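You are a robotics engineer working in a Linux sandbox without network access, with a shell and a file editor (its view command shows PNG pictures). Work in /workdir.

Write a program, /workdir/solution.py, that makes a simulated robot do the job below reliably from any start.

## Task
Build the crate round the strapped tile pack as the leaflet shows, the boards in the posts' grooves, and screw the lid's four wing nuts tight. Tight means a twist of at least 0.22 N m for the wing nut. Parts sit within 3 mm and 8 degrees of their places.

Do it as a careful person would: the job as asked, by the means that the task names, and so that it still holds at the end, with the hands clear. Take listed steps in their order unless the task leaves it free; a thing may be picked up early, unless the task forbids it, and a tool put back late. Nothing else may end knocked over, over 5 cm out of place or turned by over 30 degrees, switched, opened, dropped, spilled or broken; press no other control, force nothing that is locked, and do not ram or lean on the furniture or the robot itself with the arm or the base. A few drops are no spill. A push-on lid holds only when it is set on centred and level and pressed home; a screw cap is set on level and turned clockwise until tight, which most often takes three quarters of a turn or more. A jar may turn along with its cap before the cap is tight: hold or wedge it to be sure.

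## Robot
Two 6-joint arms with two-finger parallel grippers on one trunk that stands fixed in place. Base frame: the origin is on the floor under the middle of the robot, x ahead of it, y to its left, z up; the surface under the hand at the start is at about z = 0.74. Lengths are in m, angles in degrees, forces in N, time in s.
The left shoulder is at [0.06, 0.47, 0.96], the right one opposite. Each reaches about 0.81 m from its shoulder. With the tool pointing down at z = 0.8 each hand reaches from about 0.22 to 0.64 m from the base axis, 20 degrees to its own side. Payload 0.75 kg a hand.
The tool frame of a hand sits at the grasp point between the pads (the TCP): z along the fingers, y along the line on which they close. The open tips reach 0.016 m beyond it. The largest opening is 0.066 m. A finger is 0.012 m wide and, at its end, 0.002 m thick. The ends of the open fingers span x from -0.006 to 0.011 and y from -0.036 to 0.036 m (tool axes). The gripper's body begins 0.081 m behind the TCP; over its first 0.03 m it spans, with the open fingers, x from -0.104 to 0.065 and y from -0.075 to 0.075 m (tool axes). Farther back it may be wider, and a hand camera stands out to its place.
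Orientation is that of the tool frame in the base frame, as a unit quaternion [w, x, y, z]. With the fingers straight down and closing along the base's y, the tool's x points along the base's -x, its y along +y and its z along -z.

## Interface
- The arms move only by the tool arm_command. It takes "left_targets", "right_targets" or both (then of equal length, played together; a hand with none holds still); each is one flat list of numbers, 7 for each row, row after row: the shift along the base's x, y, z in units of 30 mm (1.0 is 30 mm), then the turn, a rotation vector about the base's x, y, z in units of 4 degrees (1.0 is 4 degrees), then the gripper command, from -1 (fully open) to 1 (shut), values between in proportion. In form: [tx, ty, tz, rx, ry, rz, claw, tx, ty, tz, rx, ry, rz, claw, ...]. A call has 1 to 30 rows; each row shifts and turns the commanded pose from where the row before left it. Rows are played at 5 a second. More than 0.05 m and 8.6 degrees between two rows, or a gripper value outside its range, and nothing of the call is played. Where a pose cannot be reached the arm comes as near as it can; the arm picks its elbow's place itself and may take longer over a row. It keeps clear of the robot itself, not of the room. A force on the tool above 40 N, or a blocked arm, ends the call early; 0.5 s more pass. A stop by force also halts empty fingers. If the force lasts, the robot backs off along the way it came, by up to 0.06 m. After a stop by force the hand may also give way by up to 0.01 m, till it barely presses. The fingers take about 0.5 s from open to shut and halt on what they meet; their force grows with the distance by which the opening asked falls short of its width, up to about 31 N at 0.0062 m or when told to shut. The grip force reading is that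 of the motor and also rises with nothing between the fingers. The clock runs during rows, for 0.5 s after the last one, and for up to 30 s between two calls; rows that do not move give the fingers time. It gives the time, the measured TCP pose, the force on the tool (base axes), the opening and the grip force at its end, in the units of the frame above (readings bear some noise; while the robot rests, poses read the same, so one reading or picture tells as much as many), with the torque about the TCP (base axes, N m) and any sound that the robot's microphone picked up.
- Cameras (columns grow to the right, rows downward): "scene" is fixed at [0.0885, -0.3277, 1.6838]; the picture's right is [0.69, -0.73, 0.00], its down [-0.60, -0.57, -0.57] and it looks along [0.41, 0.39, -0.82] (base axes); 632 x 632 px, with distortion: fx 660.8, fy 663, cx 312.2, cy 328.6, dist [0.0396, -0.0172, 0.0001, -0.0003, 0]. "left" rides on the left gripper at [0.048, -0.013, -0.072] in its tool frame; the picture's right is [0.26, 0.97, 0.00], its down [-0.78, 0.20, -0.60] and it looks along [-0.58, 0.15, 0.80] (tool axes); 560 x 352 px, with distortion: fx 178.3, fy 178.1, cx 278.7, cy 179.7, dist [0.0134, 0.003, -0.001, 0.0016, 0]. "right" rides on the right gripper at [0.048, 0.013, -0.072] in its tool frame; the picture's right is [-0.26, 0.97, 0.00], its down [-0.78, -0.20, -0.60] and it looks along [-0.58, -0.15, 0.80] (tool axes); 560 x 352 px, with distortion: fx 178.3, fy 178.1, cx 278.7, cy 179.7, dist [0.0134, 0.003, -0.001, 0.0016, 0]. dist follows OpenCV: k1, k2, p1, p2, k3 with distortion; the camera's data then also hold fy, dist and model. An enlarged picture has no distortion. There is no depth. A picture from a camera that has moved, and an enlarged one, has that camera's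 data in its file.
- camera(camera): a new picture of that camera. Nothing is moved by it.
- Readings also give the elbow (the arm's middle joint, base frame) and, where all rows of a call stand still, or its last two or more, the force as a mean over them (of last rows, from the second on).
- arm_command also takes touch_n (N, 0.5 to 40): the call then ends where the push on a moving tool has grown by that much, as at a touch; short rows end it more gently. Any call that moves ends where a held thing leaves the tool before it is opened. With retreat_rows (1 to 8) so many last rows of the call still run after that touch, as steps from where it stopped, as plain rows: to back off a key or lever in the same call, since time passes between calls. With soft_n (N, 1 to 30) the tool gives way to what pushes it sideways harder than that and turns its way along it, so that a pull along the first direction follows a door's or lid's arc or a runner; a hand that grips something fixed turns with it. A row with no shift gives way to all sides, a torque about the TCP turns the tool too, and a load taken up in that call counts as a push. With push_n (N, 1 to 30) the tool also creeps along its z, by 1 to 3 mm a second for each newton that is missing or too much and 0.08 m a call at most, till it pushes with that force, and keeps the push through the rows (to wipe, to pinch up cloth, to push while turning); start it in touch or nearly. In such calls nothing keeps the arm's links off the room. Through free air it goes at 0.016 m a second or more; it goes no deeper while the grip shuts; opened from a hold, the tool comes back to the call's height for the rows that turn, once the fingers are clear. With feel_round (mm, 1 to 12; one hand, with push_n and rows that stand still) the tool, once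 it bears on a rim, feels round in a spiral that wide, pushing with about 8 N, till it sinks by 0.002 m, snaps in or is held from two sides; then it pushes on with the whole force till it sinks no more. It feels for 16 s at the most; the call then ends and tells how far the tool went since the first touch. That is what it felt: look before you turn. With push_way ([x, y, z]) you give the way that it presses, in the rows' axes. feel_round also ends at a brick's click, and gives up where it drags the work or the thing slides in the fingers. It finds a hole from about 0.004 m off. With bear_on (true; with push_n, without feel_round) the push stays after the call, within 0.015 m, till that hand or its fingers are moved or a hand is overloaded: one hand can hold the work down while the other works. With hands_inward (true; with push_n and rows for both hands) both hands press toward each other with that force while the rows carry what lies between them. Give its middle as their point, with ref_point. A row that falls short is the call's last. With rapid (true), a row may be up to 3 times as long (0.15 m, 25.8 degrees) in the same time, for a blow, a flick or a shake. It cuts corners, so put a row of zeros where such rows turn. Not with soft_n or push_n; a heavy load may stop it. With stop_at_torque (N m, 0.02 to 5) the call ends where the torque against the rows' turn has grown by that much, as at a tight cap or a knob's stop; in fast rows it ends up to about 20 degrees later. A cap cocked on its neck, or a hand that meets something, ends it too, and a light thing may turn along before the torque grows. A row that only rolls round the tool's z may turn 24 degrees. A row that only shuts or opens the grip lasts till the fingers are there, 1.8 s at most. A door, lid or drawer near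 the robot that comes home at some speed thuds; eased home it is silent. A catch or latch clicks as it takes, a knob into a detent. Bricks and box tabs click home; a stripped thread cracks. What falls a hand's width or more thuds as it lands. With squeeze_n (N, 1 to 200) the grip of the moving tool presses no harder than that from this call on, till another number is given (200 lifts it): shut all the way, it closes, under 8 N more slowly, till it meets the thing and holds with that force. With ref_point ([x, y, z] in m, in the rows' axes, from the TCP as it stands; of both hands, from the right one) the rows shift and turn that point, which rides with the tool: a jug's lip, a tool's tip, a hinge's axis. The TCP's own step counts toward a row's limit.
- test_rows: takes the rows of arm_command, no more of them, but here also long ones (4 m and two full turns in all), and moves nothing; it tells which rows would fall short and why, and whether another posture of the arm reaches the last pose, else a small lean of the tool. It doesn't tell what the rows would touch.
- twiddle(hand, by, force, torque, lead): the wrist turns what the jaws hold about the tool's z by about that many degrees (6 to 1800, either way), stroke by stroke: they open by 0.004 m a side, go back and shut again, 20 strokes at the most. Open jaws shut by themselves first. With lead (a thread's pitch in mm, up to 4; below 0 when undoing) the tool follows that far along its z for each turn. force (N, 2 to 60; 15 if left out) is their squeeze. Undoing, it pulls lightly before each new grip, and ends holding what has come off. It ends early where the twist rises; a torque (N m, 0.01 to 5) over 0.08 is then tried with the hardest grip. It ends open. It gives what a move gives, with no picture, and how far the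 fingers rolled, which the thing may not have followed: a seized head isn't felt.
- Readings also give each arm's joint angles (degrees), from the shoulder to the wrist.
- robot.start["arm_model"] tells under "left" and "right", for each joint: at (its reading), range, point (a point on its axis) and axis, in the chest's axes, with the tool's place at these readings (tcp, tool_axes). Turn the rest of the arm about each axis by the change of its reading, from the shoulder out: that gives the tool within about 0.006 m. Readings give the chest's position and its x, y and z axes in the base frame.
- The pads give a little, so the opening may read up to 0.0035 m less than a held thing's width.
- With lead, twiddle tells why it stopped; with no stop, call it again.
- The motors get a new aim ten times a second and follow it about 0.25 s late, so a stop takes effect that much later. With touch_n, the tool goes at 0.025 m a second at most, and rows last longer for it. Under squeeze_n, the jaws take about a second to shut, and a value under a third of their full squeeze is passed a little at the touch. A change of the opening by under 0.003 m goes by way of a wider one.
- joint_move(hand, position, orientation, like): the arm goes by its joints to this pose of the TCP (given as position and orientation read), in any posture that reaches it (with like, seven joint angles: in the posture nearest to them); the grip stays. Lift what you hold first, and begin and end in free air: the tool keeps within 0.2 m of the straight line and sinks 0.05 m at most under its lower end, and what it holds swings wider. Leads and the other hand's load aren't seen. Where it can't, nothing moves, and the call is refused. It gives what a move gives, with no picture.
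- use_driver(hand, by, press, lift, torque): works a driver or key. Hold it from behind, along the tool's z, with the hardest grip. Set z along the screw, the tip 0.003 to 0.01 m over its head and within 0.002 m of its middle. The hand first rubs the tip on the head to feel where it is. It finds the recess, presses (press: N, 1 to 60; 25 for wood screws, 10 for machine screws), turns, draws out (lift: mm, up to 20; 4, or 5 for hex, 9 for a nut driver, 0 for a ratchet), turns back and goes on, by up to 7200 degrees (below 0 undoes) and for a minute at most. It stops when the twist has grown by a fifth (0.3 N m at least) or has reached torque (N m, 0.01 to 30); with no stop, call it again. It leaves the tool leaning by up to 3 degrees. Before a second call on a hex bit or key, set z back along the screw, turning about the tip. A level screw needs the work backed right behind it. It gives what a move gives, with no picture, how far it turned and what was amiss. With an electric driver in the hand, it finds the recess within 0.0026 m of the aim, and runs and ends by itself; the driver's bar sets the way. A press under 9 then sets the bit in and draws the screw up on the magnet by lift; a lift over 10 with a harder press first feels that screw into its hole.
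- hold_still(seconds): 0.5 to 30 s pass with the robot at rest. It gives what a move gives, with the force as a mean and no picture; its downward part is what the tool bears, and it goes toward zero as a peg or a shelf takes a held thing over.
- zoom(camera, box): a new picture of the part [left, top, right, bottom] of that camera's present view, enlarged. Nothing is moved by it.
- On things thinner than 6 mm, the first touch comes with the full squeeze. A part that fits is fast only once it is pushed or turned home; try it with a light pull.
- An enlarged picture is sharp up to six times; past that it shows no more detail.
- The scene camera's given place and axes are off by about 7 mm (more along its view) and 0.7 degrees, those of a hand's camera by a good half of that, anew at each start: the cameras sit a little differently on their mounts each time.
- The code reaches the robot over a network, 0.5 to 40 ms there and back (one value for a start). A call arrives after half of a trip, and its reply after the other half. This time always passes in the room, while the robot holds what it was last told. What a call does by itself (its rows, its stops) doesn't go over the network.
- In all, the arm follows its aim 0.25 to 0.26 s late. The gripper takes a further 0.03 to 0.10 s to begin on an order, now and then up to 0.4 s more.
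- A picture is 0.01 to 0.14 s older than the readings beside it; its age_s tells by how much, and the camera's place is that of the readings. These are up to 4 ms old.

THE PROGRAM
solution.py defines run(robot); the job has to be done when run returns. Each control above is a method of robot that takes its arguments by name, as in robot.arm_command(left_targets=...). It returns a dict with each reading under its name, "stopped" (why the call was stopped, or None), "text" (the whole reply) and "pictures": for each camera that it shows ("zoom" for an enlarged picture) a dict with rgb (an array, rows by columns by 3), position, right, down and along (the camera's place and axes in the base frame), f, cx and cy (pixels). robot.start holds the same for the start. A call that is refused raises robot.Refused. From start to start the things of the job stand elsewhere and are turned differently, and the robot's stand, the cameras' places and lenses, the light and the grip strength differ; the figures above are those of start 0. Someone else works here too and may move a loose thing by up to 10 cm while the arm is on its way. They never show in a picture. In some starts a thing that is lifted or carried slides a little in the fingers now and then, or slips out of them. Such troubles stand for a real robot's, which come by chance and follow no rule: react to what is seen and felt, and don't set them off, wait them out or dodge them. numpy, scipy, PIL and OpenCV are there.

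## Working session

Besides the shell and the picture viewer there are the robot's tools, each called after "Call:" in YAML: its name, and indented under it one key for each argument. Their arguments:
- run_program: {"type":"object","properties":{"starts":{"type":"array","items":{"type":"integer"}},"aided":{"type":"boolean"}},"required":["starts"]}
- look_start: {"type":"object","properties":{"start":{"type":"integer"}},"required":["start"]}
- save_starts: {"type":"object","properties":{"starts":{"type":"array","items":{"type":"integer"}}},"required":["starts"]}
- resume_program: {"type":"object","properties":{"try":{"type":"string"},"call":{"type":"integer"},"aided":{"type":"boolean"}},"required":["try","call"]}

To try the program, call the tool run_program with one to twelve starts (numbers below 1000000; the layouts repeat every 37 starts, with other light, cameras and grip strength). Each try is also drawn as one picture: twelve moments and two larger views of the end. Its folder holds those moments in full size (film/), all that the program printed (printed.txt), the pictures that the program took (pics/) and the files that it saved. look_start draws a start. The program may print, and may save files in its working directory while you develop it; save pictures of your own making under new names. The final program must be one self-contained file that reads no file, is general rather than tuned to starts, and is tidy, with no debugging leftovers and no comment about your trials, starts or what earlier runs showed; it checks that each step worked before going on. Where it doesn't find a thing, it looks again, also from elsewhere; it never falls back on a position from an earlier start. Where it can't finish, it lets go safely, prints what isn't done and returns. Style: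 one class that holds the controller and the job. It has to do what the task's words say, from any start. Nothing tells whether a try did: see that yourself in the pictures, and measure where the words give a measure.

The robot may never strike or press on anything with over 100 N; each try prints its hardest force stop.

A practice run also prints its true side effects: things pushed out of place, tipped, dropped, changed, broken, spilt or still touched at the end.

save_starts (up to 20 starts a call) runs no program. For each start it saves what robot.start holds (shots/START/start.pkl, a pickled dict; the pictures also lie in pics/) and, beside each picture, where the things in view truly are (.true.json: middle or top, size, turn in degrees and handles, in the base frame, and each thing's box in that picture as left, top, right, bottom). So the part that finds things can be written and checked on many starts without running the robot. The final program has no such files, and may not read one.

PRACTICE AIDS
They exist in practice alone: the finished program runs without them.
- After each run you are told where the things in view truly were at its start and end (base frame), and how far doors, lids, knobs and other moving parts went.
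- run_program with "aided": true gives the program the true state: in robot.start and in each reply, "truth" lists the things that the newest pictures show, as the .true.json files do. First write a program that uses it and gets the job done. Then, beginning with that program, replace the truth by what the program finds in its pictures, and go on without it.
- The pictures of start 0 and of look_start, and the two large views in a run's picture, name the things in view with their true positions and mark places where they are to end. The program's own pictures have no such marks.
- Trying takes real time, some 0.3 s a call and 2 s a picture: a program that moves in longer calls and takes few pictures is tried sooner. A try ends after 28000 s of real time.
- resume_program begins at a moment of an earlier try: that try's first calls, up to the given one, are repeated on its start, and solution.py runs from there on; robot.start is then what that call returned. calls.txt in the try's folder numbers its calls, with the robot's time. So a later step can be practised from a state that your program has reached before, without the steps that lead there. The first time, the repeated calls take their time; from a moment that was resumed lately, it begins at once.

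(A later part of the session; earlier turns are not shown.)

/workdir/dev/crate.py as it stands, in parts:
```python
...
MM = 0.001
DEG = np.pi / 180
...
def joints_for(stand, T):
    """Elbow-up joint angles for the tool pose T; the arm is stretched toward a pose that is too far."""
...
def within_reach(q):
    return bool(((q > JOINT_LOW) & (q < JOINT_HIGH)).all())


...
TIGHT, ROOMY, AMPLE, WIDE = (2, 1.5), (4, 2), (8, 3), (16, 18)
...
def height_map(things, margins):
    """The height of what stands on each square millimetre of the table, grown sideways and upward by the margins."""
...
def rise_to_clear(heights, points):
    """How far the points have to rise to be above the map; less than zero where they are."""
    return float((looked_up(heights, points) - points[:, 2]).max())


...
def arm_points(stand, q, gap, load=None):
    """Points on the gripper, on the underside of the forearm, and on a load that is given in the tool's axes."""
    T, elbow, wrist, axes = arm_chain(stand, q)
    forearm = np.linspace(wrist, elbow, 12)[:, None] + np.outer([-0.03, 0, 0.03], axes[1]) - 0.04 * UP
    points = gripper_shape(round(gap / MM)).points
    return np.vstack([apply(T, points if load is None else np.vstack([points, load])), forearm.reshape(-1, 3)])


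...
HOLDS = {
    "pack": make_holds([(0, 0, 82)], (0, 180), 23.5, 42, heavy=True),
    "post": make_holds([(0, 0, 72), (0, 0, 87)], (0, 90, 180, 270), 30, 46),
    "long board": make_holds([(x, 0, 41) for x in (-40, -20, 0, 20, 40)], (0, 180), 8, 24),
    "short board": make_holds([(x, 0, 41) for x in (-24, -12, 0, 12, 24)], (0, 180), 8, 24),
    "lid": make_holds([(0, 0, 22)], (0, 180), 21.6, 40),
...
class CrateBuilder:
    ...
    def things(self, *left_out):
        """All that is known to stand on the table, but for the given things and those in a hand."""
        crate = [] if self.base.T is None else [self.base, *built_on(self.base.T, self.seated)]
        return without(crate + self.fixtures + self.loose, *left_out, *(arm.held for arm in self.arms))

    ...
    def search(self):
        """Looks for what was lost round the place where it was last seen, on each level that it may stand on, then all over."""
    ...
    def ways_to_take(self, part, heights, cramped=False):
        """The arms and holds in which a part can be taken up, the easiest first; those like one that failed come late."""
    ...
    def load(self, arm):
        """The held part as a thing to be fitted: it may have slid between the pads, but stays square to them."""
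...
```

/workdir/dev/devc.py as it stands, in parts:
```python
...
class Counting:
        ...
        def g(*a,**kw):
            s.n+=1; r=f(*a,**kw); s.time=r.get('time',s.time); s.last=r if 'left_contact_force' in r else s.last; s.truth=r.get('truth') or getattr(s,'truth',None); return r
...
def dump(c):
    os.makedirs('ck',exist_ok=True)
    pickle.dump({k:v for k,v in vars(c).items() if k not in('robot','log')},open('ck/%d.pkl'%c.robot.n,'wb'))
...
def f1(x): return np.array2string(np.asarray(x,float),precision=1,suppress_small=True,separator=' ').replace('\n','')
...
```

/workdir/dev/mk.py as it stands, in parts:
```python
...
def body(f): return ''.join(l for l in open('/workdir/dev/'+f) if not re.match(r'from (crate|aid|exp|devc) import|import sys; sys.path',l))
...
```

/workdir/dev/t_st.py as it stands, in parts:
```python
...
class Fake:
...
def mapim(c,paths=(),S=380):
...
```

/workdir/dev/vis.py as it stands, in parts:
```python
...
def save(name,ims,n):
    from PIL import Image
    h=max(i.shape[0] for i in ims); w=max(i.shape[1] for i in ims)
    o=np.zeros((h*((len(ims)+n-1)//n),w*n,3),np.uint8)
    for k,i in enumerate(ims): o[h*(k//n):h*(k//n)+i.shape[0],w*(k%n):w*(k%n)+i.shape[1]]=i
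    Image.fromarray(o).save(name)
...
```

```bash
cd /workdir/dev; cat dry.py | head -60; ls ../runs/050_start124/ck; cat > t_124.py <<'EOF'
from dry2 import *
c=load(Dry2,Fake(),'/workdir/runs/050_start124/ck/131.pkl')
for p in c.loose:
    alone=height_map([p,*c.fixtures],ROOMY)
    print(p.kind,f1(p.T[:2,3]/MM),[[(w.arm.hand[0],w.hold.tilt,round(w.cost,1)) for w in c.ways_to_take(p,h,cr)[:2]] for h,cr in ((alone,False),(height_map(c.things(),ROOMY),False),(height_map(c.things(),TIGHT),False),(height_map(c.things(),TIGHT),True))])
save('a.png',[mapim(c)],1)
EOF
python3 t_124.py | sed 's/np.float64//g'
```

```text
from t_st import *
class Dry(Dev):
    pics=False
    def trace(c,tag,*a):
        if tag=='plan':
            p=a[0]; T=c.base.T@p.put.S@p.put.hold.G; e=p.put.seat.mouth-p.put.S[2,3]+p.put.seat.hover
            q=joints_for(p.put.arm.stand,raised(T,e))[2]/DEG; qt=joints_for(p.take.arm.stand,raised(p.part.T@p.take.hold.G,0.045))[2]/DEG
            c.out.append('%s%s%d%s'%(p.part.kind[:2],p.put.arm.hand[0].upper(),p.put.hold.tilt,('(q%.0f)'%q if q<42 else '')+('(t%.0f)'%qt if qt<42 else '')+('(as)' if p.take.hold.square else '')))
        elif tag=='relay':
            p=a[0]; qt=joints_for(p.take.arm.stand,raised(p.part.T@p.take.hold.G,0.045))[2]/DEG; qs=joints_for(p.take.arm.stand,raised(p.T@(p.take.hold.square or p.take.hold).G,0.045))[2]/DEG
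            c.out.append('r:%s%s%d%s'%(p.part.kind[:2],p.take.arm.hand[0].upper(),p.take.hold.tilt,('(t%.0f)'%qt if qt<42 else '')+('(s%.0f)'%qs if qs<42 else '')+('^' if p.T[2,3]>0.8 else '')+('(as)' if p.take.hold.square else '')))
        elif tag=='hold': c.out.append('H%.1f/%.0f'%(a[1].cost,np.arccos(-a[1].goal[2,2])/DEG))
        elif tag=='trouble':
            import traceback; c.out.append('TROUBLE[%s %s]'%(a[0],[f.name for f in traceback.extract_tb(a[0].__traceback__)][2:]))
    def follow(c,*ps,**k):
        for a,p in ps:
            if len(ps)==1: c.minroom=min([c.minroom]+[room_between(arm_balls(a.stand,q),arm_balls(a.other.stand,c.joints(a.other))) for q in p])
            if len(p)>2: c.minq=min(c.minq,min(q[2] for q in p)/DEG)
            a.read=p[-1]-a.offsets; a.gap=(1-a.claw)*0.033 if a.claw<1 else a.gap
    def renew_aim(c,arm): arm.aim_known=True
    def come_over(c,arm,goal,*a,**k): arm.read=joints_for(arm.stand,goal)
    def set_gap(c,arm,gap,**k): arm.claw=claw_for(gap); arm.gap=gap
    def roll(c,arm,angle,*a,**k): arm.read[5]+=angle
    def refit(c,arm,part): pass
    def check_grip(c,arm): pass
    def grasp(c,arm,part,hold):
        arm.read=joints_for(arm.stand,part.T@hold.G); arm.gap=hold.width; arm.claw=1; return inverse((hold.square or hold).G)
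    def enter(c,put):
        goal=c.base.T@put.S; put.arm.read=joints_for(put.arm.stand,raised(goal,put.seat.mouth-put.S[2,3]-0.003)@put.hold.G); return goal
    def errors_at_mouth(c,put): return Record(inside=True),None
    def sits(c,*a): return True
    def run_down(c,nut): nut.put.arm.read=joints_for(nut.put.arm.stand,c.over_nut(nut))
    def prepare(c):
        for a in c.arms: a.read=joints_for(a.stand,c.parking_pose(a))
    def survey(c): pass
    def find_front(c): pass
def one(s):
    c=make(s); c.__class__=Dry; c.out=[]; c.minq=99; c.minroom=1; rng=np.random.default_rng(s+int(os.environ.get('SEED',0)))
    for k,r in (('lid',0.13),('post',0.05),('short board',0.07),('nut',0.05)):
      while c.missing(k):
        T=on_table(rng.uniform(c.front+0.04,0.66),rng.uniform(-0.52,-0.02),rng.uniform(0,6))
        if np.hypot(*(T[:2,3]-SHOULDER['right'][:2]))<0.68 and looked_up(room_map(c.things(),c.front),T[:3,3])>r: c.loose.append(Record(kind=k,shape=KINDS[k].shape,T=T))
    if not c.all_found(): return '%d incomplete %s'%(s,[k for k in HOLDS if c.missing(k)])
    t=time.time(); c.build(); return '%d n%d minq %.0f room %.0f %.0fs '%(s,len(c.seated),c.minq,c.minroom/MM,time.time()-t)+' '.join(c.out)
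if __name__=='__main__':
    import multiprocessing as mp
    with mp.Pool(2) as p:
        for o in p.imap(one,map(int,sys.argv[1:])): print(o,flush=True)
107.pkl
128.pkl
131.pkl
post [546.9 118.4] [[('l', 20, (0.9)), ('l', 20, (1.2))], [('l', 20, (0.9)), ('l', 20, (1.2))], [('l', 20, (0.9)), ('l', 20, (1.2))], [('l', 20, (0.9)), ('l', 20, (1.2))]]
long board [537.4 320.4] [[('l', 0, (0.0)), ('l', 0, (0.0))], [('l', 0, (0.0)), ('l', 0, (0.0))], [('l', 0, (0.0)), ('l', 0, (0.0))], [('l', 0, (0.0)), ('l', 0, (0.0))]]
long board [456.8 318. ] [[('l', 0, (0.0)), ('l', 0, (0.0))], [('l', 0, (0.0)), ('l', 0, (0.0))], [('l', 0, (0.0)), ('l', 0, (0.0))], [('l', 0, (0.0)), ('l', 0, (0.0))]]
long board [497.7 319.4] [[('l', 0, (0.0)), ('l', 0, (0.0))], [('l', 0, (0.0)), ('l', 0, (0.0))], [('l', 0, (0.0)), ('l', 0, (0.0))], [('l', 0, (0.0)), ('l', 0, (0.0))]]
post [337.8 328.6] [[('l', 0, (0.0)), ('l', 0, (0.0))], [('l', 0, (0.0)), ('l', 0, (0.0))], [('l', 0, (0.0)), ('l', 0, (0.0))], [('l', 0, (0.0)), ('l', 0, (0.0))]]
long board [417.5 316.6] [[('l', 0, (0.0)), ('l', 0, (0.0))], [('l', 0, (0.0)), ('l', 0, (0.0))], [('l', 0, (0.0)), ('l', 0, (0.0))], [('l', 0, (0.0)), ('l', 0, (0.0))]]
short board [ 458.8 -399.4] [[('r', 0, (0.0)), ('r', 10, (0.4))], [('r', 0, (0.0)), ('r', 10, (0.4))], [('r', 0, (0.0)), ('r', 10, (0.4))], [('r', 0, (0.0)), ('r', 10, (0.4))]]
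nut [ 203.4 -157.1] [[], [], [], []]
lid [ 485.  -164.5] [[('r', 0, (0.0)), ('r', 0, (0.0))], [('r', 0, (0.0)), ('r', 0, (0.0))], [('r', 0, (0.0)), ('r', 0, (0.0))], [('r', 0, (0.0)), ('r', 0, (0.0))]]
nut [497.9 -28. ] [[('r', 20, (1.5)), ('r', -20, (1.8))], [('r', 20, (1.5)), ('r', -20, (1.8))], [('r', 20, (1.5)), ('r', -20, (1.8))], [('r', 20, (1.5)), ('r', -20, (1.8))]]
post [604.6 520.1] [[('l', 0, (0.0)), ('l', 0, (0.0))], [('l', 0, (0.0)), ('l', 0, (0.0))], [('l', 0, (0.0)), ('l', 0, (0.0))], [('l', 0, (0.0)), ('l', 0, (0.0))]]
pack [473.8 458.5] [[('l', 0, (0.0)), ('l', 0, (0.0))], [('l', 0, (0.0)), ('l', 0, (0.0))], [('l', 0, (0.0)), ('l', 0, (0.0))], [('l', 0, (0.0)), ('l', 0, (0.0))]]
post [271.3 513.4] [[('l', 0, (0.0)), ('l', 0, (0.0))], [('l', 0, (0.0)), ('l', 0, (0.0))], [('l', 0, (0.0)), ('l', 0, (0.0))], [('l', 0, (0.0)), ('l', 0, (0.0))]]
nut [ 605.8 -217.1] [[('r', 10, (0.6)), ('r', 20, (0.9))], [('r', 10, (0.6)), ('r', 20, (0.9))], [('r', 10, (0.6)), ('r', 20, (0.9))], [('r', 10, (0.6)), ('r', 20, (0.9))]]
short board [ 289.6 -151.8] [[('r', 0, (0.0)), ('r', 0, (0.0))], [('r', 0, (0.0)), ('r', 0, (0.0))], [('r', 0, (0.0)), ('r', 0, (0.0))], [('r', 0, (0.0)), ('r', 0, (0.0))]]
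short board [ 294.9 -229.3] [[('r', 0, (0.0)), ('r', 0, (0.0))], [('r', 0, (0.0)), ('r', 0, (0.0))], [('r', 0, (0.0)), ('r', 0, (0.0))], [('r', 0, (0.0)), ('r', 0, (0.0))]]
short board [ 292.3 -191.2] [[('r', 0, (0.0)), ('r', 0, (0.0))], [('r', 0, (0.0)), ('r', 0, (0.0))], [('r', 0, (0.0)), ('r', 0, (0.0))], [('r', 0, (0.0)), ('r', 0, (0.0))]]
nut [ 274.2 -342.4] [[('r', 0, (0.0)), ('r', 0, (0.0))], [('r', 0, (0.0)), ('r', 0, (0.0))], [('r', 0, (0.0)), ('r', 0, (0.0))], [('r', 0, (0.0)), ('r', 0, (0.0))]]
```

View /workdir/runs/050_start124/film.png

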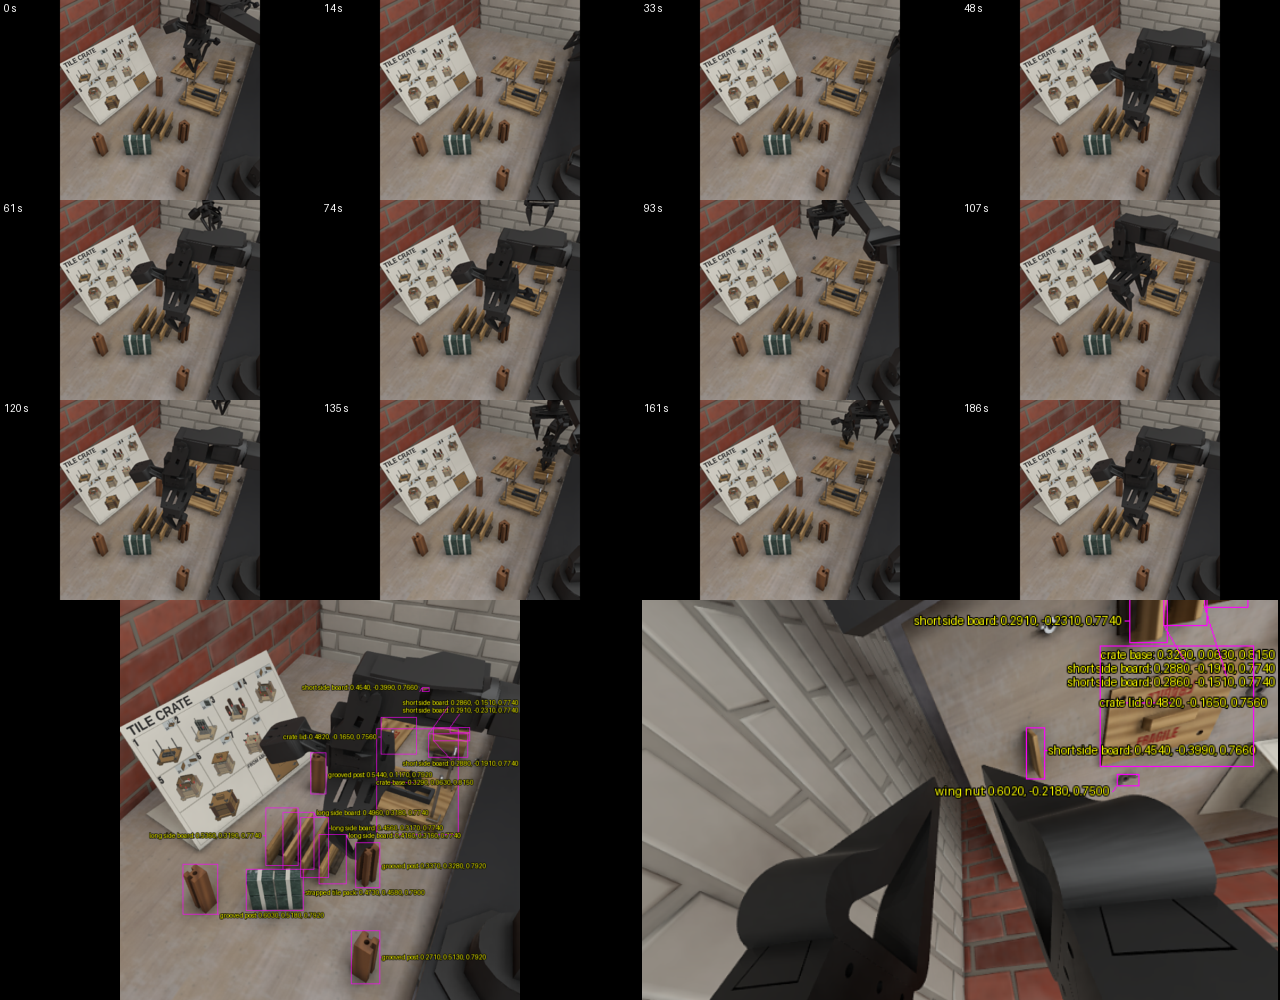

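```bash
cd /workdir/dev; cat > t_124.py <<'EOF'
from dry2 import *
c=load(Dry2,Fake(),'/workdir/runs/050_start124/ck/131.pkl')
p=[p for p in c.loose if p.kind=='nut'][0]
H=[height_map([p,*x],TIGHT) for x in ([c.fixtures[0]],c.fixtures[1:],c.things())]
for arm in c.arms:
  for h in HOLDS['nut']:
    q=joints_for(arm.stand,p.T@h.G)
    r=[rise_to_clear(x,arm_points(arm.stand,q,h.opening))/MM for x in H]
    if within_reach(q) and r[0]<40: print(arm.hand,f1(h.G[:3,3]/MM),h.tilt,'%.0f'%(h.width/MM),f1(q/DEG),f1(r))
EOF
python3 t_124.py | head -50; cat lay.py | head -30; grep -rn "test_rows" --include=*.py . | cut -c1-140 | head
```

```text
right [-0.  -4.6 20.4] 40 38 [  44.8   35.3  113.7   43.8   58.4 -146.4] [-1.2 -1.2 28.9]
right [-0.  -5.8 19.7] 50 38 [  41.3   40.5  110.1   47.8   67.1 -151.7] [-1.4  7.5 45.5]
right [-0.  -6.9 18.7] 60 38 [  38.6   46.3  106.    50.8   76.  -155.5] [ 3.4 25.4 63.4]
import json,glob,numpy as np,cv2,pickle
from kin import *
def layout(s):
    th=[]
    for f in sorted(glob.glob(f'/workdir/shots/{s}/pics/*.true.json')):
        for t in json.load(open(f))['things']:
            if not any(u['name']==t['name'] and np.hypot(*(np.array(u['centre'])-t['centre'])[:2])<0.004 for u in th): th.append(t)
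    return th
if __name__=='__main__':
    from vis import save
    ims=[]
    S=380
    for s in range(37):
        im=np.full((300,500,3),255,np.uint8)
        P=lambda p:(int(260-p[1]*S+20),int(330-p[0]*S))
        for h in SH:
            cv2.circle(im,P(SH[h]),int(0.575*S),(180,180,255),1); cv2.circle(im,P(SH[h]),int(0.53*S),(220,220,255),1)
        for t in layout(s):
            c=np.array(t['centre']); R=rz(D(t['yaw'])); a,b=t['size'][:2]
            pts=np.array([P(c+R@[i*a/2,j*b/2,0]) for i,j in[(1,1),(1,-1),(-1,-1),(-1,1)]])
            col={'crate base':(200,120,0),'strapped tile pack':(0,150,0),'grooved post':(150,0,0),'crate lid':(200,0,200)}.get(t['name'],(0,0,0))
            cv2.polylines(im,[pts],True,col,1)
            if t['name']=='crate base':
                for i in(-1,1):
                    for j in(-1,1): cv2.circle(im,P(c+R@[i*.075,j*.055,0]),2,col,-1)
        cv2.putText(im,str(s),(5,20),0,0.7,(0,0,0),2); cv2.rectangle(im,(0,0),(499,299),(0,0,0))
        ims.append(im)
    save('lay0.png',ims[:20],4); save('lay1.png',ims[20:],4)
```

```bash
cd /workdir/dev; cat > t_124.py <<'EOF'
from dry2 import *
c=load(Dry2,Fake(),'/workdir/runs/050_start124/ck/131.pkl')
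p=[p for p in c.loose if p.kind=='nut'][0]
H=[height_map([p,*x],m) for x,m in (([c.fixtures[0]],TIGHT),([c.fixtures[0]],ROOMY),(c.fixtures[1:],TIGHT),(c.fixtures[1:],ROOMY),(c.things(),TIGHT))]
arm=c.arms[1]
for k,h in enumerate(HOLDS['nut']):
    T=p.T@h.G; q=joints_for(arm.stand,T)
    r=[rise_to_clear(x,arm_points(arm.stand,q,h.opening))/MM for x in H]
    if k<26 and T[0,2]<0.1 and abs(h.tilt)<50 or r[0]<20: print(k,h.tilt,'%.0f'%(h.width/MM),f1(T[:3,2]),np.round(q/DEG),within_reach(q),np.round(r))
EOF
python3 t_124.py | head -50; ls /workdir/runs | awk -F_ '{print $1}' | uniq -c | tail -8 | tr '\n' ' '
```

```text
6 0 38 [-0.  0. -1.] [ 66.  24. 122.  -0.  34. -93.] True [81. 85. -3. -3. 81.]
7 10 38 [-0.2  0.1 -1. ] [  60.   25.  121.   17.   37. -112.] True [75. 83. -2. -2. 75.]
8 20 38 [-0.3  0.1 -0.9] [  54.   27.  119.   29.   42. -128.] True [73. 86. -2. -1. 73.]
9 30 38 [-0.5  0.2 -0.9] [  49.   31.  117.   38.   50. -139.] True [58. 89. -1. -1. 58.]
10 40 38 [-0.6  0.2 -0.8] [  45.   35.  114.   44.   58. -146.] True [-1. 87. -1. -1. 29.]
11 50 38 [-0.7  0.3 -0.6] [  41.   40.  110.   48.   67. -152.] True [-1. 85.  7.  8. 45.]
12 60 38 [-0.8  0.3 -0.5] [  39.   46.  106.   51.   76. -155.] True [ 3. 86. 25. 26. 63.]
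15 -40 38 [-0.6  0.2 -0.8] [ 45.  36. 114.  44.  58.  33.] True [86. 89. -0.  3. 86.]
16 -30 38 [-0.5  0.2 -0.9] [ 49.  31. 117.  38.  50.  41.] True [88. 90. -1. -1. 88.]
17 -20 38 [-0.3  0.1 -0.9] [ 54.  28. 119.  29.  42.  52.] True [62. 90. -2. -1. 62.]
18 -10 38 [-0.2  0.1 -1. ] [ 59.  25. 121.  17.  37.  67.] True [75. 92. -2. -2. 75.]
19 0 38 [ 0. -0. -1.] [ 65.  24. 122.  -0.  34.  87.] True [77. 89. -3. -3. 77.]
      4 043       8 044       4 045       1 046      12 047       3 048      12 049      12 050 
```

```bash
cd /workdir/dev; cat t_st.py | head -40; cat > laydb.py <<'EOF'
"""real layouts as surveyed in earlier runs"""
import re,glob,pickle,collections
least={'pack':.4,'post':.45,'lid':.45,'long board':.33,'short board':.33,'nut':.3}; number={'pack':1,'post':4,'lid':1,'long board':4,'short board':4,'nut':4}
db={}
for f in sorted(glob.glob('/workdir/runs/0[45]*/log.txt')):
    s=int(re.search(r'start(\d+)',f)[1])%37; parts=[]; front=None
    for l in open(f):
        m=re.search(r'stock (.*?) \[(.*?)\] wide \S+ close (\S+)/(\S+) n (\S+)',l)
        if m and float(m[3])>least[m[1]] and float(m[4])>0.18 and float(m[5])>0.2: parts.append((m[1],*map(float,m[2].split())))
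        m=re.search(r's front (\S+)',l)
        if m: front=float(m[1]); break
    if front and collections.Counter(p[0] for p in parts)==number: db[s]=(parts,front)
pickle.dump(db,open('/workdir/dev/laydb.pkl','wb')); print(sorted(set(range(37))-set(db)))
EOF
python3 laydb.py
```

```text
import sys,glob; from devc import *
from lay import layout
import lay
class Fake:
    Refused=ValueError
    def __init__(s): s.start=pickle.load(open('/workdir/shots/0/start.pkl','rb'))
def make(s):
    c=Dev(Counting(Fake()))
    for t in layout(s):
        k=NAMES.get(t['name'])
        if k=='base': c.base.T=levelled(tpose(t))
        elif k:
            c.loose.append(Record(kind=k,shape=KINDS[k].shape,T=levelled(tpose(t),KINDS[k].foot)))
            if KINDS[k].foot: c.fixtures.append(Record(shape=RACK,T=levelled(tpose(t))))
    c.front=min(apply(t.T,t.shape.corners)[:,0].min() for t in [c.base,*c.loose])-0.025
    if s==36: c.front=0.33
    return c
def mapim(c,paths=(),S=380):
    im=np.full((300,500,3),255,np.uint8); P=lambda p:(int(280-p[1]*S),int(330-p[0]*S))
    for h in SHOULDER: cv2.circle(im,P(SHOULDER[h]),int(0.562*S),(180,180,255),1)
    def box(t,col,w=1): cv2.polylines(im,[np.array([P(p) for p in apply(t.T,t.shape.corners)[[0,2,6,4]]])],True,col,w)
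    for t in c.things(): box(t,(0,0,0))
    for T in paths: box(Record(shape=BASE,T=T),(255,150,0))
    if len(paths): box(Record(shape=BASE,T=paths[-1]),(255,0,0),2)
    cv2.line(im,P((c.front,1)),P((c.front,-1)),(0,200,0)); cv2.rectangle(im,(0,0),(499,299),(0,0,0))
    return im
if __name__=='__main__':
    ims=[]
    for s in map(int,sys.argv[1:]):
        c=make(s); t=time.time(); ways=c.ways_to_station(); t1=time.time()-t
        for k,way in enumerate(ways[::10]):
            pins=len(way.path)>1 and c.pinches_for(way.path)
            if pins is not None: break
        if not ways: print(s,'NONE'); ims.append(mapim(c)); continue
        print(s,len(ways),k,'%.1fs %.1fs'%(t1,time.time()-t-t1),*[f1([*T[:2,3]/MM,yaw_of(T)/DEG]) for T in (way.path[0],way.path[-1])],'cost %.1f'%way.cost,len(way.hits),pins and ['%.1f'%p.cost for p in pins])
        ims.append(label(mapim(c,way.path[::4]+way.path[-1:]),str(s)))
    save('a.png',ims,4)
[16, 18]
```

```bash
cd /workdir/runs; grep -v " over \|stock" 050_start122/log.txt | awk '$1>=1160 && $1<=1330' | grep -v "stroke.*twist 0.0\|grip\|refit" | cut -c1-200 | head -70; for d in 049* 050*; do echo -n "$(grep -m1 's front' $d/log.txt | cut -d' ' -f2) "; done; python3 - <<'EOF'
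import re,glob,numpy as np,collections
z=collections.defaultdict(list)
for f in glob.glob('/workdir/runs/0[45][09]*/log.txt'):
    k=None
    for l in open(f):
        m=re.search(r'PLAN (.*?) (left|right)',l)
        if m: k=m[1]
        m=re.search(r'seated \[(.*?)\]\[(.*?)\] (\S+)',l)
        if m and k: z[k].append([*map(float,m[1].split()),float(m[3])])
print()
for k,v in z.items():
    v=np.array(v); print(k,len(v),'xy max',np.abs(v[:,:2]).max(0),'z',np.percentile(v[:,2],[0,2,98,100]).round(1),'score',v[:,3].min())
EOF
```

```text
1178 1729s stroke [-2.   0.1 26.1] q5 144 twist 0.11 gap 21.1 Fo [-0.3, -0.8, 1.0] 
1184 1740s stroke [-1.9 -0.5 23.9] q5 144 twist 0.12 gap 21.4 Fo [-0.6, -0.6, 0.3] 
1197 1779s stopped stopped in row 26 (left hand): the torque grew by the amount asked; the commanded pose is now the measured one
1214 1794s stroke [ 1.8 -2.8 28.5] q5 18 twist 0.10 gap 21.6 Fo [0.0, 0.2, 1.0] 
1215 1794s stroke [ 2.  -3.  28.2] q5 20 twist 0.15 gap 21.8 Fo [0.5, 1.0, 0.3] 
1216 1796s stroke [ 3.5 -1.2 28.3] q5 23 twist -0.04 gap 27.1 Fo [-0.5, 0.0, 0.0] 
1228 1805s pull -6 1 -2 -1 -2 -2 -1 -4 -1 2 7 -12 -1 -3 0 -1 -2 -4 -2 -6 1 -5 -4 -5
1235 1822s stroke [-5.8 -3.4 22.8] q5 144 twist 0.12 gap 21.2 Fo [-0.4, -0.5, 0.3] 
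1249 1864s TROUBLE the nut does not get tight ['<lambda>', 'fill_seat', 'tighten', 'run_down']
1258 1876s measure [-0.  0.  0.][0. 0. 0.] 0.00/0 | [ 0.5 -0.6  4.1][0.  0.1 8.5] 0.04/496 | [ 2.7 -2.9 -0.4][-0.4  0.6  5.1] 0.21/768 cam [0. 0. 0.][0. 0. 0.]
1258 1876s TROUBLE the crate is not where it was ['<lambda>', 'fill_seat', 'tighten', 'measure', 'lose']
1267 1896s measure [-0.3 -1.3  0.1][0. 0. 0.] 0.56/96 | [-0.9  0.8  0.4][ 0.1 -0.1 -9.2] 0.17/500 | [ 0.2 -0.1 -0.4][-0.1  0.   0. ] 0.64/713 cam [0. 0. 0.][0. 0. 0.]
1274 1910s stopped stopped in row 30 (left hand): the torque grew by the amount asked; the commanded pose is now the measured one
1289 1923s stroke [-0.5 -2.  25. ] q5 20 twist 0.16 gap 21.9 Fo [1.0, 0.7, 0.2] 
1290 1923s stroke [-0.6 -2.1 25. ] q5 21 twist 0.30 gap 22.6 Fo [0.6, 0.7, 0.3] 
1291 1924s stroke [-0.6 -2.1 25.1] q5 23 twist 0.32 gap 22.9 Fo [0.2, 0.6, 0.6] 
1292 1925s stroke [-0.6 -2.1 25. ] q5 25 twist 0.43 gap 23.2 Fo [0.3, 1.3, 0.0] 
1293 1926s stroke [-0.6 -2.1 25. ] q5 27 twist 0.39 gap 23.0 Fo [-0.1, 0.4, 1.6] 
1293 1926s pull 1 2 -1 2 -2 -0 -1 -1 9 23 25 36 32
1299 1929s measure [-0.2 -1.   0.1][0. 0. 0.] 0.39/98 | [-0.6 -0.5  0.3][-0.4 -1.2 -0.8] 0.41/556 | [-0.  -0.1  0. ][ 0.2  0.1 -0. ] 0.64/866 cam [0. 0. 0.][0. 0. 0.]
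1299 1929s seated [-0.3  0.2  0.2][  1.5  -0.9 156.3] 0.41
1299 1929s RELAY nut right tilt 40 [ 703.5 -243.6] [296.6 123.4] cost 7.1
1307 1943s grasp [ 1.7 -0.6  1.1]
1308 1944s shut 36.6
1320 1966s PLAN nut left tilt 0 [-75. -55. 140.] from [297.4 122.9] short 0 cost 0.7
1328 1982s grasp [0.3 0.5 1.1]
1329 1983s shut 36.8
148s 120s 132s 138s 133s 129s 218s 128s 136s 130s 153s 129s 121s 154s 136s 136s 140s 126s 134s 124s 175s 236s 136s 263s 
pack 22 xy max [1.  2.6] z [-0.6 -0.6  0.2  0.3] score 0.55
post 88 xy max [1.1 1.2] z [-0.2 -0.1  0.7  0.8] score 0.49
short board 86 xy max [4.  3.2] z [-1.1 -1.   0.7  1.1] score 0.36
long board 89 xy max [1.6 3.3] z [-7.1 -6.2  1.7  2.1] score 0.34
lid 21 xy max [2.7 1.1] z [-0.6 -0.5  3.   3.4] score 0.58
nut 83 xy max [1.2 1.1] z [0.1 0.1 1.  1.5] score 0.31
```

```bash
cd /workdir/runs; awk '$1>=1150 && $1<=1250' 050_start122/log.txt | grep -v "grip\|refit" | sed 's/Fo .*\]//' | cut -c1-120 | head -90
```

```text
1151 1682s stroke [-2.   0.5 25.6] q5 144 twist 0.11 gap 21.6  
1154 1687s   over [[ 1.7 -0.5 -0.7]] [ 0.  -0.1  0.2]
1155 1689s   over [[-0.8 -0.6 -0.3]] [ 0.2 -0.1  0.1]
1158 1694s stroke [-1.9  0.  27. ] q5 144 twist 0.03 gap 21.8  
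1161 1699s   over [[-0.5 -0.1  0. ]] [-0.1  0.  -0.2]
1164 1705s stroke [-0.8 -0.7 24.4] q5 145 twist 0.01 gap 21.0  
1167 1710s   over [[ 0.2 -0.2 -0.8]] [-0.1 -0.   0.2]
1170 1715s stroke [-1.4 -1.  25.4] q5 144 twist 0.01 gap 21.1  
1173 1721s   over [[1.  1.4 0.2]] [-0.   0.1 -0. ]
1174 1722s   over [[-1.6 -1.4  0.5]] [ 0.1  0.  -0.1]
1175 1724s   over [[-0.8 -1.8  0.1]] [ 0.2  0.  -0. ]
1178 1729s stroke [-2.   0.1 26.1] q5 144 twist 0.11 gap 21.1  
1181 1735s   over [[ 0.1  0.6 -0.1]] [-0.1 -0.1  0.3]
1184 1740s stroke [-1.9 -0.5 23.9] q5 144 twist 0.12 gap 21.4  
1187 1745s   over [[-0.8 -0.2  0.3]] [-0.   0.  -0.2]
1191 1763s stroke [-2.   0.3 24. ] q5 145 twist 0.08 gap 21.7  
1194 1768s   over [[0.9 0.8 0.1]] [ 0.1 -0.1  0.2]
1197 1779s stopped stopped in row 26 (left hand): the torque grew by the amount asked; the commanded pose is now the mea
1197 1779s stroke [-1.4 -1.6 25.2] q5 16 twist 0.03 gap 21.5  stopped in row 26 (left hand): the torque grew by the amou
1201 1783s   over [[ 3.1 -1.5  0.9]] [-0.2  0.2 -0.5]
1202 1785s   over [[-0.3 -1.4 -1. ]] [-0.1 -0.1  0.1]
1205 1787s stroke [ 0.4 -1.3 26.2] q5 1 twist 0.02 gap 21.6  
1206 1788s stroke [ 0.6 -1.2 26.4] q5 3 twist 0.09 gap 21.6  
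1207 1789s stroke [ 0.8 -1.3 26.5] q5 5 twist 0.06 gap 21.6  
1208 1789s stroke [ 1.3 -1.  26.9] q5 7 twist 0.07 gap 21.6  
1209 1790s stroke [ 1.6 -1.6 28.2] q5 8 twist 0.06 gap 21.6  
1210 1791s stroke [ 1.4 -2.1 28.3] q5 11 twist 0.06 gap 21.6  
1211 1792s stroke [ 1.7 -2.  28.3] q5 13 twist 0.07 gap 21.6  
1212 1792s stroke [ 1.8 -2.  28.4] q5 14 twist 0.04 gap 21.6  
1213 1793s stroke [ 1.8 -2.5 28.5] q5 17 twist 0.07 gap 21.6  
1214 1794s stroke [ 1.8 -2.8 28.5] q5 18 twist 0.10 gap 21.6  
1215 1794s stroke [ 2.  -3.  28.2] q5 20 twist 0.15 gap 21.8  
1216 1796s stroke [ 3.5 -1.2 28.3] q5 23 twist -0.04 gap 27.1  
1217 1796s stroke [ 2.9 -2.  28.4] q5 25 twist 0.07 gap 20.9  
1218 1797s stroke [ 2.7 -1.8 28.4] q5 26 twist 0.05 gap 20.9  
1219 1798s stroke [ 2.3 -2.5 28.7] q5 29 twist 0.08 gap 20.9  
1220 1799s stroke [ 2.7 -2.6 28.6] q5 31 twist 0.07 gap 20.9  
1221 1799s stroke [ 2.5 -2.2 28.6] q5 32 twist 0.06 gap 20.9  
1222 1800s stroke [ 2.  -2.9 28.5] q5 35 twist 0.04 gap 20.9  
1223 1801s stroke [ 2.4 -2.9 28.5] q5 37 twist 0.06 gap 20.9  
1224 1802s stroke [ 2.2 -2.4 28.5] q5 38 twist 0.02 gap 21.0  
1225 1802s stroke [ 2.5 -2.6 28.5] q5 41 twist 0.09 gap 20.9  
1226 1803s stroke [ 2.6 -2.7 28.4] q5 42 twist 0.03 gap 20.9  
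1227 1804s stroke [ 2.3 -2.4 28.3] q5 45 twist 0.04 gap 21.0  
1228 1805s stroke [ 2.3 -3.  28.4] q5 47 twist 0.03 gap 21.0  
1228 1805s pull -6 1 -2 -1 -2 -2 -1 -4 -1 2 7 -12 -1 -3 0 -1 -2 -4 -2 -6 1 -5 -4 -5
1231 1809s   over [[-0.7  0.8 -0.8]] [ 0.2  0.1 -0.1]
1235 1822s stroke [-5.8 -3.4 22.8] q5 144 twist 0.12 gap 21.2  
1238 1828s   over [[-0.2 -0.4  0. ]] [-0.1  0.1  0.2]
1242 1844s stroke [-0.5 -0.4 23.8] q5 145 twist 0.05 gap 21.4  
1245 1849s   over [[ 0.5 -0.1 -0.6]] [ 0.5 -0.1 -0.2]
1249 1864s stroke [ 0.  -0.  27.4] q5 145 twist 0.03 gap 21.3  
1249 1864s TROUBLE the nut does not get tight ['<lambda>', 'fill_seat', 'tighten', 'run_down']
```

```bash
cd /workdir/runs; cat > ../dev/audit.py <<'EOF'
import re,glob,sys,numpy as np,collections
D=collections.defaultdict(list)
def nums(s): return [float(x) for x in re.findall(r'-?\d+\.?\d*',s)]
for f in [f for p in sys.argv[1:] for f in glob.glob('/workdir/runs/%s*/log.txt'%p)]:
    k=None; run=f.split('/')[-2][4:].replace('start',''); n_al=0; over=0
    for l in open(f):
        at=run+':'+l.split()[0]; body=l.split(' ',2)[2]
        m=re.match(r'(PLAN|RELAY) (.*?) (left|right)',body)
        if m:
            if n_al: D['aligns '+k].append((-n_al,at))
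            k=m[2]; n_al=0
        if body.startswith('STATION'): k='base'
        m=re.match(r'refit (.*?) (\[.*\]) (\S+)/(\S+)/(\d+)',body)
        if m:
            D['refit score %s %s'%(m[1],'w' if float(m[4])>0.08 else '0')].append((float(m[3]),at)); D['refit count '+m[1]].append((int(m[5]),at)); D['refit move '+m[1]].append((-np.abs(nums(m[2])[:2]).max(),at))
        m=re.match(r'grip \w+ (\[.*\]) (\S+)/(\S+)/(\d+)',body)
        if m: D['grip score '+k].append((float(m[2]),at)); D['grip count '+k].append((int(m[4]),at))
        if body.startswith('measure'):
            sc=[float(x) for x in re.findall(r' (\d\.\d\d)/',body)]; D['crate score '+k].append((sc[2] if k=='nut' else sc[0],at)); D['part score '+k].append((sc[1],at))
        if body.startswith('align'): n_al+=1
        if body.startswith('shut'): D['shut+ '+k].append((-nums(body)[0],at)); D['shut- '+k].append((nums(body)[0],at))
        if body.startswith('grasp'): D['grasp '+k].append((-np.abs(nums(body)).max(),at))
        if 'err max' in body: D['calib err'].append((-nums(body)[1],at)); D['calib n'].append((nums(body)[0],at))
        if body.startswith('down'): D['down '+k].append((-nums(body)[2],at))
for k in sorted(D):
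    v=sorted(D[k]); print('%-26s n%-4d med %-6.4g'%(k,len(v),abs(v[len(v)//2][0])),' '.join('%.4g(%s)'%(abs(a),b) for a,b in v[:3]))
EOF
python3 ../dev/audit.py 049 050
```

```text
aligns lid                 n22   med 3      6(99:829) 4(122:791) 4(77:800)
aligns long board          n90   med 3      7(82:777) 7(89:669) 6(120:592)
aligns nut                 n62   med 3      10(106:1225) 7(84:1174) 7(89:1354)
aligns pack                n22   med 3      5(118:220) 5(137:269) 5(75:151)
aligns post                n88   med 3      6(89:341) 5(79:364) 5(84:318)
aligns short board         n86   med 3      7(123:478) 6(75:622) 6(89:537)
calib err                  n48   med 2.7    4.8(80:45) 4.5(80:23) 4.2(79:23)
calib n                    n48   med 10     8(112:24) 8(140:43) 8(75:24)
crate score lid            n91   med 0.49   0.36(120:765) 0.37(120:774) 0.38(75:777)
crate score long board     n393  med 0.5    0.2(91:776) 0.21(91:768) 0.21(91:781)
crate score nut            n388  med 0.65   0.21(122:1258) 0.49(120:1087) 0.5(120:1082)
crate score pack           n98   med 0.63   0.55(82:164) 0.56(80:240) 0.56(82:157)
crate score post           n372  med 0.62   0.48(82:346) 0.49(82:332) 0.49(82:337)
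crate score short board    n375  med 0.53   0.37(82:639) 0.38(75:608) 0.39(78:728)
down lid                   n23   med 2.7    4.8(99:818) 4.6(99:820) 4.2(99:822)
down long board            n228  med 0.8    10.7(120:582) 10.7(120:584) 10.5(120:580)
down pack                  n22   med 1.5    3.1(131:182) 2.5(118:214) 2.1(137:263)
down post                  n289  med 1.2    10.6(99:307) 9.6(77:346) 9.6(77:348)
down short board           n169  med 0.6    4.7(89:743) 3.7(89:530) 2.5(112:619)
grasp base                 n14   med 0.9    3.2(89:129) 1.9(123:131) 1.5(80:193)
grasp lid                  n23   med 1      1.9(99:764) 1.6(80:758) 1.4(122:718)
grasp long board           n97   med 0.9    4(106:818) 3.3(106:566) 2.7(141:686)
grasp nut                  n144  med 1      3(75:1249) 3(79:166) 2.7(112:1237)
grasp pack                 n24   med 0.6    1.5(78:197) 1.3(140:203) 1.3(140:223)
grasp post                 n135  med 0.8    4(79:438) 3.9(75:280) 2.5(140:419)
grasp short board          n118  med 0.8    3.3(99:576) 3.1(99:454) 3(112:373)
grip count lid             n94   med 132    112(123:749) 115(137:769) 115(137:778)
grip count long board      n412  med 113    87(91:738) 87(91:765) 88(91:743)
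grip count nut             n496  med 115    1(106:1389) 1(76:1200) 1(84:1184)
grip count pack            n101  med 243    121(79:231) 122(79:237) 122(79:242)
grip count post            n438  med 174    84(122:302) 84(122:305) 109(120:365)
grip count short board     n435  med 106    83(91:490) 83(99:595) 84(91:485)
grip score lid             n94   med 0.61   0.46(79:848) 0.48(82:786) 0.51(80:761)
grip score long board      n412  med 0.49   0.3(120:721) 0.31(79:806) 0.33(122:522)
grip score nut             n496  med 0.51   0.16(75:1098) 0.16(99:838) 0.19(118:1276)
grip score pack            n101  med 0.65   0.5(80:211) 0.51(125:143) 0.52(75:121)
grip score post            n438  med 0.73   0.31(99:328) 0.33(99:330) 0.53(75:181)
grip score short board     n435  med 0.46   0.21(75:581) 0.24(75:586) 0.25(75:570)
part score lid             n91   med 0.73   0.58(75:803) 0.59(120:788) 0.59(122:768)
part score long board      n393  med 0.52   0.34(80:600) 0.35(75:533) 0.35(89:669)
part score nut             n388  med 0.48   0.04(122:1258) 0.17(122:1267) 0.31(82:1232)
part score pack            n98   med 0.63   0.55(99:191) 0.57(123:164) 0.57(125:154)
part score post            n372  med 0.67   0.48(76:376) 0.49(80:391) 0.49(82:204)
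part score short board     n375  med 0.48   0.36(82:662) 0.37(125:415) 0.37(137:523)
refit count base           n95   med 800    135(147:321) 271(76:171) 282(76:174)
refit count lid            n49   med 215    185(140:833) 192(140:829) 198(123:745)
refit count long board     n206  med 264    159(125:463) 164(125:630) 165(125:671)
refit count nut            n336  med 142    85(118:1287) 89(118:1272) 98(118:1269)
refit count pack           n49   med 323    130(79:207) 136(75:102) 161(140:217)
refit count post           n278  med 241    120(120:347) 124(77:359) 127(122:292)
refit count short board    n267  med 211    112(79:479) 115(118:416) 118(118:610)
refit move base            n95   med 0.5    35.8(122:1261) 9(91:785) 3.1(89:136)
refit move lid             n49   med 0.4    3.9(84:704) 2(89:845) 1.6(118:793)
refit move long board      n206  med 0.6    7.4(118:753) 7.1(106:621) 5.7(120:708)
refit move nut             n336  med 0.4    4.4(75:827) 2.7(78:1211) 2.5(76:1042)
refit move pack            n49   med 1.2    4.6(122:136) 4.1(125:139) 3.9(80:203)
refit move post            n278  med 0.4    6.9(99:337) 2.7(140:414) 2.2(84:187)
refit move short board     n267  med 0.4    4.3(99:609) 4.2(99:446) 3.6(89:672)
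refit score base 0         n18   med 0.69   0.56(91:151) 0.57(91:154) 0.61(82:108)
refit score base w         n77   med 0.67   0.44(122:1261) 0.45(91:785) 0.57(122:133)
refit score lid 0          n2    med 0.05   0.03(84:704) 0.05(76:745)
refit score lid w          n47   med 0.61   0.49(79:844) 0.51(80:757) 0.51(99:759)
refit score long board 0   n89   med 0.46   0.31(80:719) 0.32(141:681) 0.33(137:724)
refit score long board w   n117  med 0.49   0.39(122:680) 0.39(82:510) 0.4(91:503)
refit score nut 0          n4    med 0      0(106:130) 0(141:761) 0(79:154)
refit score nut w          n332  med 0.46   0.22(140:1153) 0.23(82:1235) 0.23(82:1238)
refit score pack w         n49   med 0.64   0.51(137:222) 0.52(123:142) 0.53(125:135)
refit score post w         n278  med 0.79   0.51(82:166) 0.56(75:157) 0.59(75:153)
refit score short board 0  n75   med 0.47   0.38(99:571) 0.38(99:609) 0.39(75:420)
refit score short board w  n192  med 0.5    0.36(99:431) 0.37(82:393) 0.37(82:564)
shut+ base                 n14   med 7.2    7.5(80:194) 7.5(82:110) 7.4(122:120)
shut+ lid                  n25   med 21.3   23.1(77:759) 23.1(99:765) 21.6(112:713)
shut+ long board           n103  med 6.9    7.7(106:756) 7.7(106:758) 7.7(79:802)
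shut+ nut                  n144  med 36.8   37.3(82:1240) 37.2(120:799) 37.1(122:1082)
shut+ pack                 n24   med 23.7   24(125:141) 24(78:198) 23.9(120:196)
shut+ post                 n137  med 29     31(99:324) 30.9(122:298) 29.6(120:351)
shut+ short board          n118  med 6.9    7.3(78:499) 7.2(120:156) 7.2(122:608)
shut- base                 n14   med 7.2    6.9(89:130) 7.1(123:127) 7.1(80:188)
shut- lid                  n25   med 21.3   21.1(137:763) 21.1(141:724) 21.1(80:759)
shut- long board           n103  med 6.9    6.5(77:562) 6.5(80:526) 6.6(118:537)
shut- nut                  n144  med 36.8   2.5(118:1274) 2.6(106:1387) 2.7(125:1206)
shut- pack                 n24   med 23.8   23.5(123:147) 23.5(82:132) 23.5(91:170)
shut- post                 n137  med 29     7(141:182) 7(76:176) 7.1(137:205)
shut- short board          n118  med 6.9    6.4(106:484) 6.5(137:610) 6.6(106:669)
```

```bash
cd /workdir/runs; awk '$1>=545 && $1<=625' 050_start120/log.txt | grep -v "grip\|refit\| over " | cut -c1-170; awk '$1>=325 && $1<=360' 049_start77/log.txt | grep -v "grip\|refit\| over \|measure" | cut -c1-170;  awk '$1>=280 && $1<=345' 049_start99/log.txt | grep -v " over \|measure" | cut -c1-170
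```

```text
550 761s measure [0.3 0.1 0.8][-0.1 -0.   0.1] 0.50/1773 | [ 0.2  0.2 -1.4][-0.  -1.1 -0.2] 0.47/869 | [-1.2  1.7  0.5][-0.1  0.4  4. ] 0.62/358 | [-0.2  0.1  1.1][-0.   
550 761s align [[-0.3  0.3  5.4] [-0.3  0.   5.7]]
555 765s measure [0.3 0.1 0.5][-0.1  0.   0.1] 0.49/1707 | [1.3 0.3 0.5][-0.  -2.4 -0.2] 0.48/890 | [-1.2  1.3  0.5][-0.   0.2  4.7] 0.66/347 | [-0.3  0.2  0.9][ 0.   0.2
555 765s align [[-0.3  0.5 -6.1] [-0.5  0.3  0.3]]
563 774s measure [0.3 0.3 0.3][-0.1  0.   0.1] 0.49/1787 | [ 0.1  0.3 -0.8][ 0.  -0.8 -0.2] 0.46/882 | [-0.7  1.   0.4][-0.3  0.4  3.8] 0.61/371 | [-0.1  0.1  0.7][ 0.   
563 774s align [[ 1.4 -0.2  4.1] [ 1.4 -0.1  5.5]]
571 784s measure [0.4 0.3 0.6][-0.1 -0.   0.1] 0.50/1777 | [-0.1  0.3 -1.2][-0.  -0.9 -0.2] 0.47/890 | [-0.8  1.6  0.3][-0.2  0.4  3.9] 0.60/360 | [-0.2 -0.   0.9][-0.   
571 784s align [[ 1.1 -0.1  3.9] [ 1.1  0.5  4.5]]
577 796s measure [-0.1  0.   0.4][-0.1  0.1  0. ] 0.50/1679 | [ 0.2  0.2 -0.5][ 0.1 -0.1  0.1] 0.49/862 | [ 0.8 -0.3  1.1][-0.2 -0.1  4.6] 0.65/356 | [0.4 0.9 0.8][ 0.1 -
577 796s align [[ 0.8  0.4 -7. ] [ 0.8 -1.2 -7.4]]
578 803s down [ 0.9  0.4 -0.2]
579 805s down [0.5 0.2 1.9]
580 807s down [ 1.6 -2.1 10.5]
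582 816s down [ 1.6 -2.9 10.7]
584 826s down [ 1.9 -2.8 10.7]
592 840s measure [0.2 0.9 0.3][ 0.1 -0.1 -0.2] 0.49/2105 | [-0.5  2.6  0.2][3.  0.3 0.1] 0.43/814 | [0.7 0.3 0.3][-0.  -0.2 -0.8] 0.65/586 | [-0.1 -0.5  0.5][-0.2  0.1  0
592 840s seated [-0.1  2.8 -0.1][3.1 0.2 0.2] 0.43
592 840s PLAN short board right tilt 0 [-75.   0.  80.] from [ 309.2 -218.4] short 0 cost 2.2
598 858s grasp [-0.6 -0.5 -0.5]
599 858s shut 7.1
609 874s measure [0.  0.4 1. ][ 0.1 -0.  -0.1] 0.55/2671 | [ 0.1 -0.  -0.5][ 0.1 -0.1 -0.2] 0.45/598 | [-0.5  0.1  1.4][-0.1  0.1 -0.3] 0.48/454 | [ 1.1 -0.3  1. ][-0.1 -
609 874s align [[-0.7  0.7 29.3] [-0.7 -0.1 29.1]]
617 882s measure [-0.3  0.7  1.2][ 0.2  0.  -0.1] 0.53/2370 | [-0.1 -0.2  0.1][-0.1  0.  -0.2] 0.47/683 | [-0.6  0.4  2.1][ 0.2  0.  -0.6] 0.45/352 | [ 1.  -0.1  1.2][-0.
617 882s align [[-0.1 -0.7  3.6] [-0.1 -0.7  3.6]]
622 886s measure [-0.2  0.7  1.1][ 0.3 -0.  -0.1] 0.52/2356 | [-0.1 -0.3  0.2][-0.2  0.1 -0.2] 0.47/669 | [-0.6  0.5  1.8][ 0.3 -0.  -1.1] 0.41/341 | [ 1.1 -0.1  1. ][-0.
622 886s align [[ 0.4  0.2 -5.3] [ 0.4  0.  -5.5]]
623 890s down [-0.4  0.4  1. ]
624 892s down [-0.4  0.2  1.4]
330 443s align [[ 0.3 -1.6  5. ]]
338 451s align [[ 0.2 -0.2  6.7]]
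343 454s align [[-0.6  0.6 -4.9]]
344 457s down [0.1 0.1 0.8]
345 459s down [-0.4 -0.6  0.8]
346 461s down [ 0.9 -0.9  9.6]
348 471s down [ 1.9 -1.4  9.6]
350 480s down [ 0.4 -0.2  1.5]
356 484s seated [ 0.3  0.3 -0.1][ 0.1 -0.2 -0.3] 0.71
356 484s RELAY post left tilt 50 [760.1 380.8] [484. -75.] cost 9.5
280 363s refit post [0.3 0.1 0.1][ 0.   0.1 -0. ] 0.73/0.69/311
281 365s grasp [ 0.4  0.3 -1.2]
282 366s shut 29.1
284 367s grip left [-0.9 -0.5  1.5][-0.2  0.7 -0. ] 0.71/0.63/280
288 379s grip left [-0.9  0.   0. ][0.  0.6 0. ] 0.68/0.59/280
291 379s align [[-1.9  0.7 16.6]]
296 386s grip left [-0.9 -0.1  0. ][-0.1  0.7  0. ] 0.73/0.65/280
299 386s align [[-0.8 -0.1  6.3]]
301 389s grip left [-0.9 -0.1 -0. ][-0.1  0.6  0. ] 0.72/0.66/280
304 389s align [[ 0.6  0.6 -6.5]]
305 392s down [0.7 0.6 1.5]
306 394s down [-1.  -0.4  2. ]
307 396s down [ 0.  -3.8 10.6]
309 406s down [ 0.4 -2.1  2.9]
315 408s seated [ 0.7 -0.3  0.1][-0.1 -0.1 -0.2] 0.60
315 408s RELAY post left tilt 40 [693.3 191.6] [509. -50.] cost 11.3
318 417s refit post [-0.5 -0.4  0.6][-0.   0.  -0.2] 0.73/0.62/227
322 422s refit post [ 0.2  0.1 -0.2][0. 0. 0.] 0.74/0.66/253
323 424s grasp [-0.9 -0.7  0.1]
324 426s shut 31.
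326 430s shut 29.2
328 432s grip left [-0.3 -0.4  3.3][1.2 0.1 0. ] 0.31/0.00/260
330 437s grip left [-0.5 -6.5  1.7][-8.2  0.2  0. ] 0.33/0.07/267
337 446s refit post [-1.8  6.9  0.5][ 0. -0. -1.] 0.70/0.62/254
337 446s PLAN post right tilt 20 [-75. -55.  28.] from [504.3 -46.3] short 0 cost 3.4
341 456s refit post [-0.1  0.5  0.6][0.  0.2 0.4] 0.80/0.57/315
344 459s refit post [-0.2 -0.2 -0.2][-0.1  0.2 -0.4] 0.76/0.65/191
345 462s grasp [ 1.1  0.7 -0.2]
```

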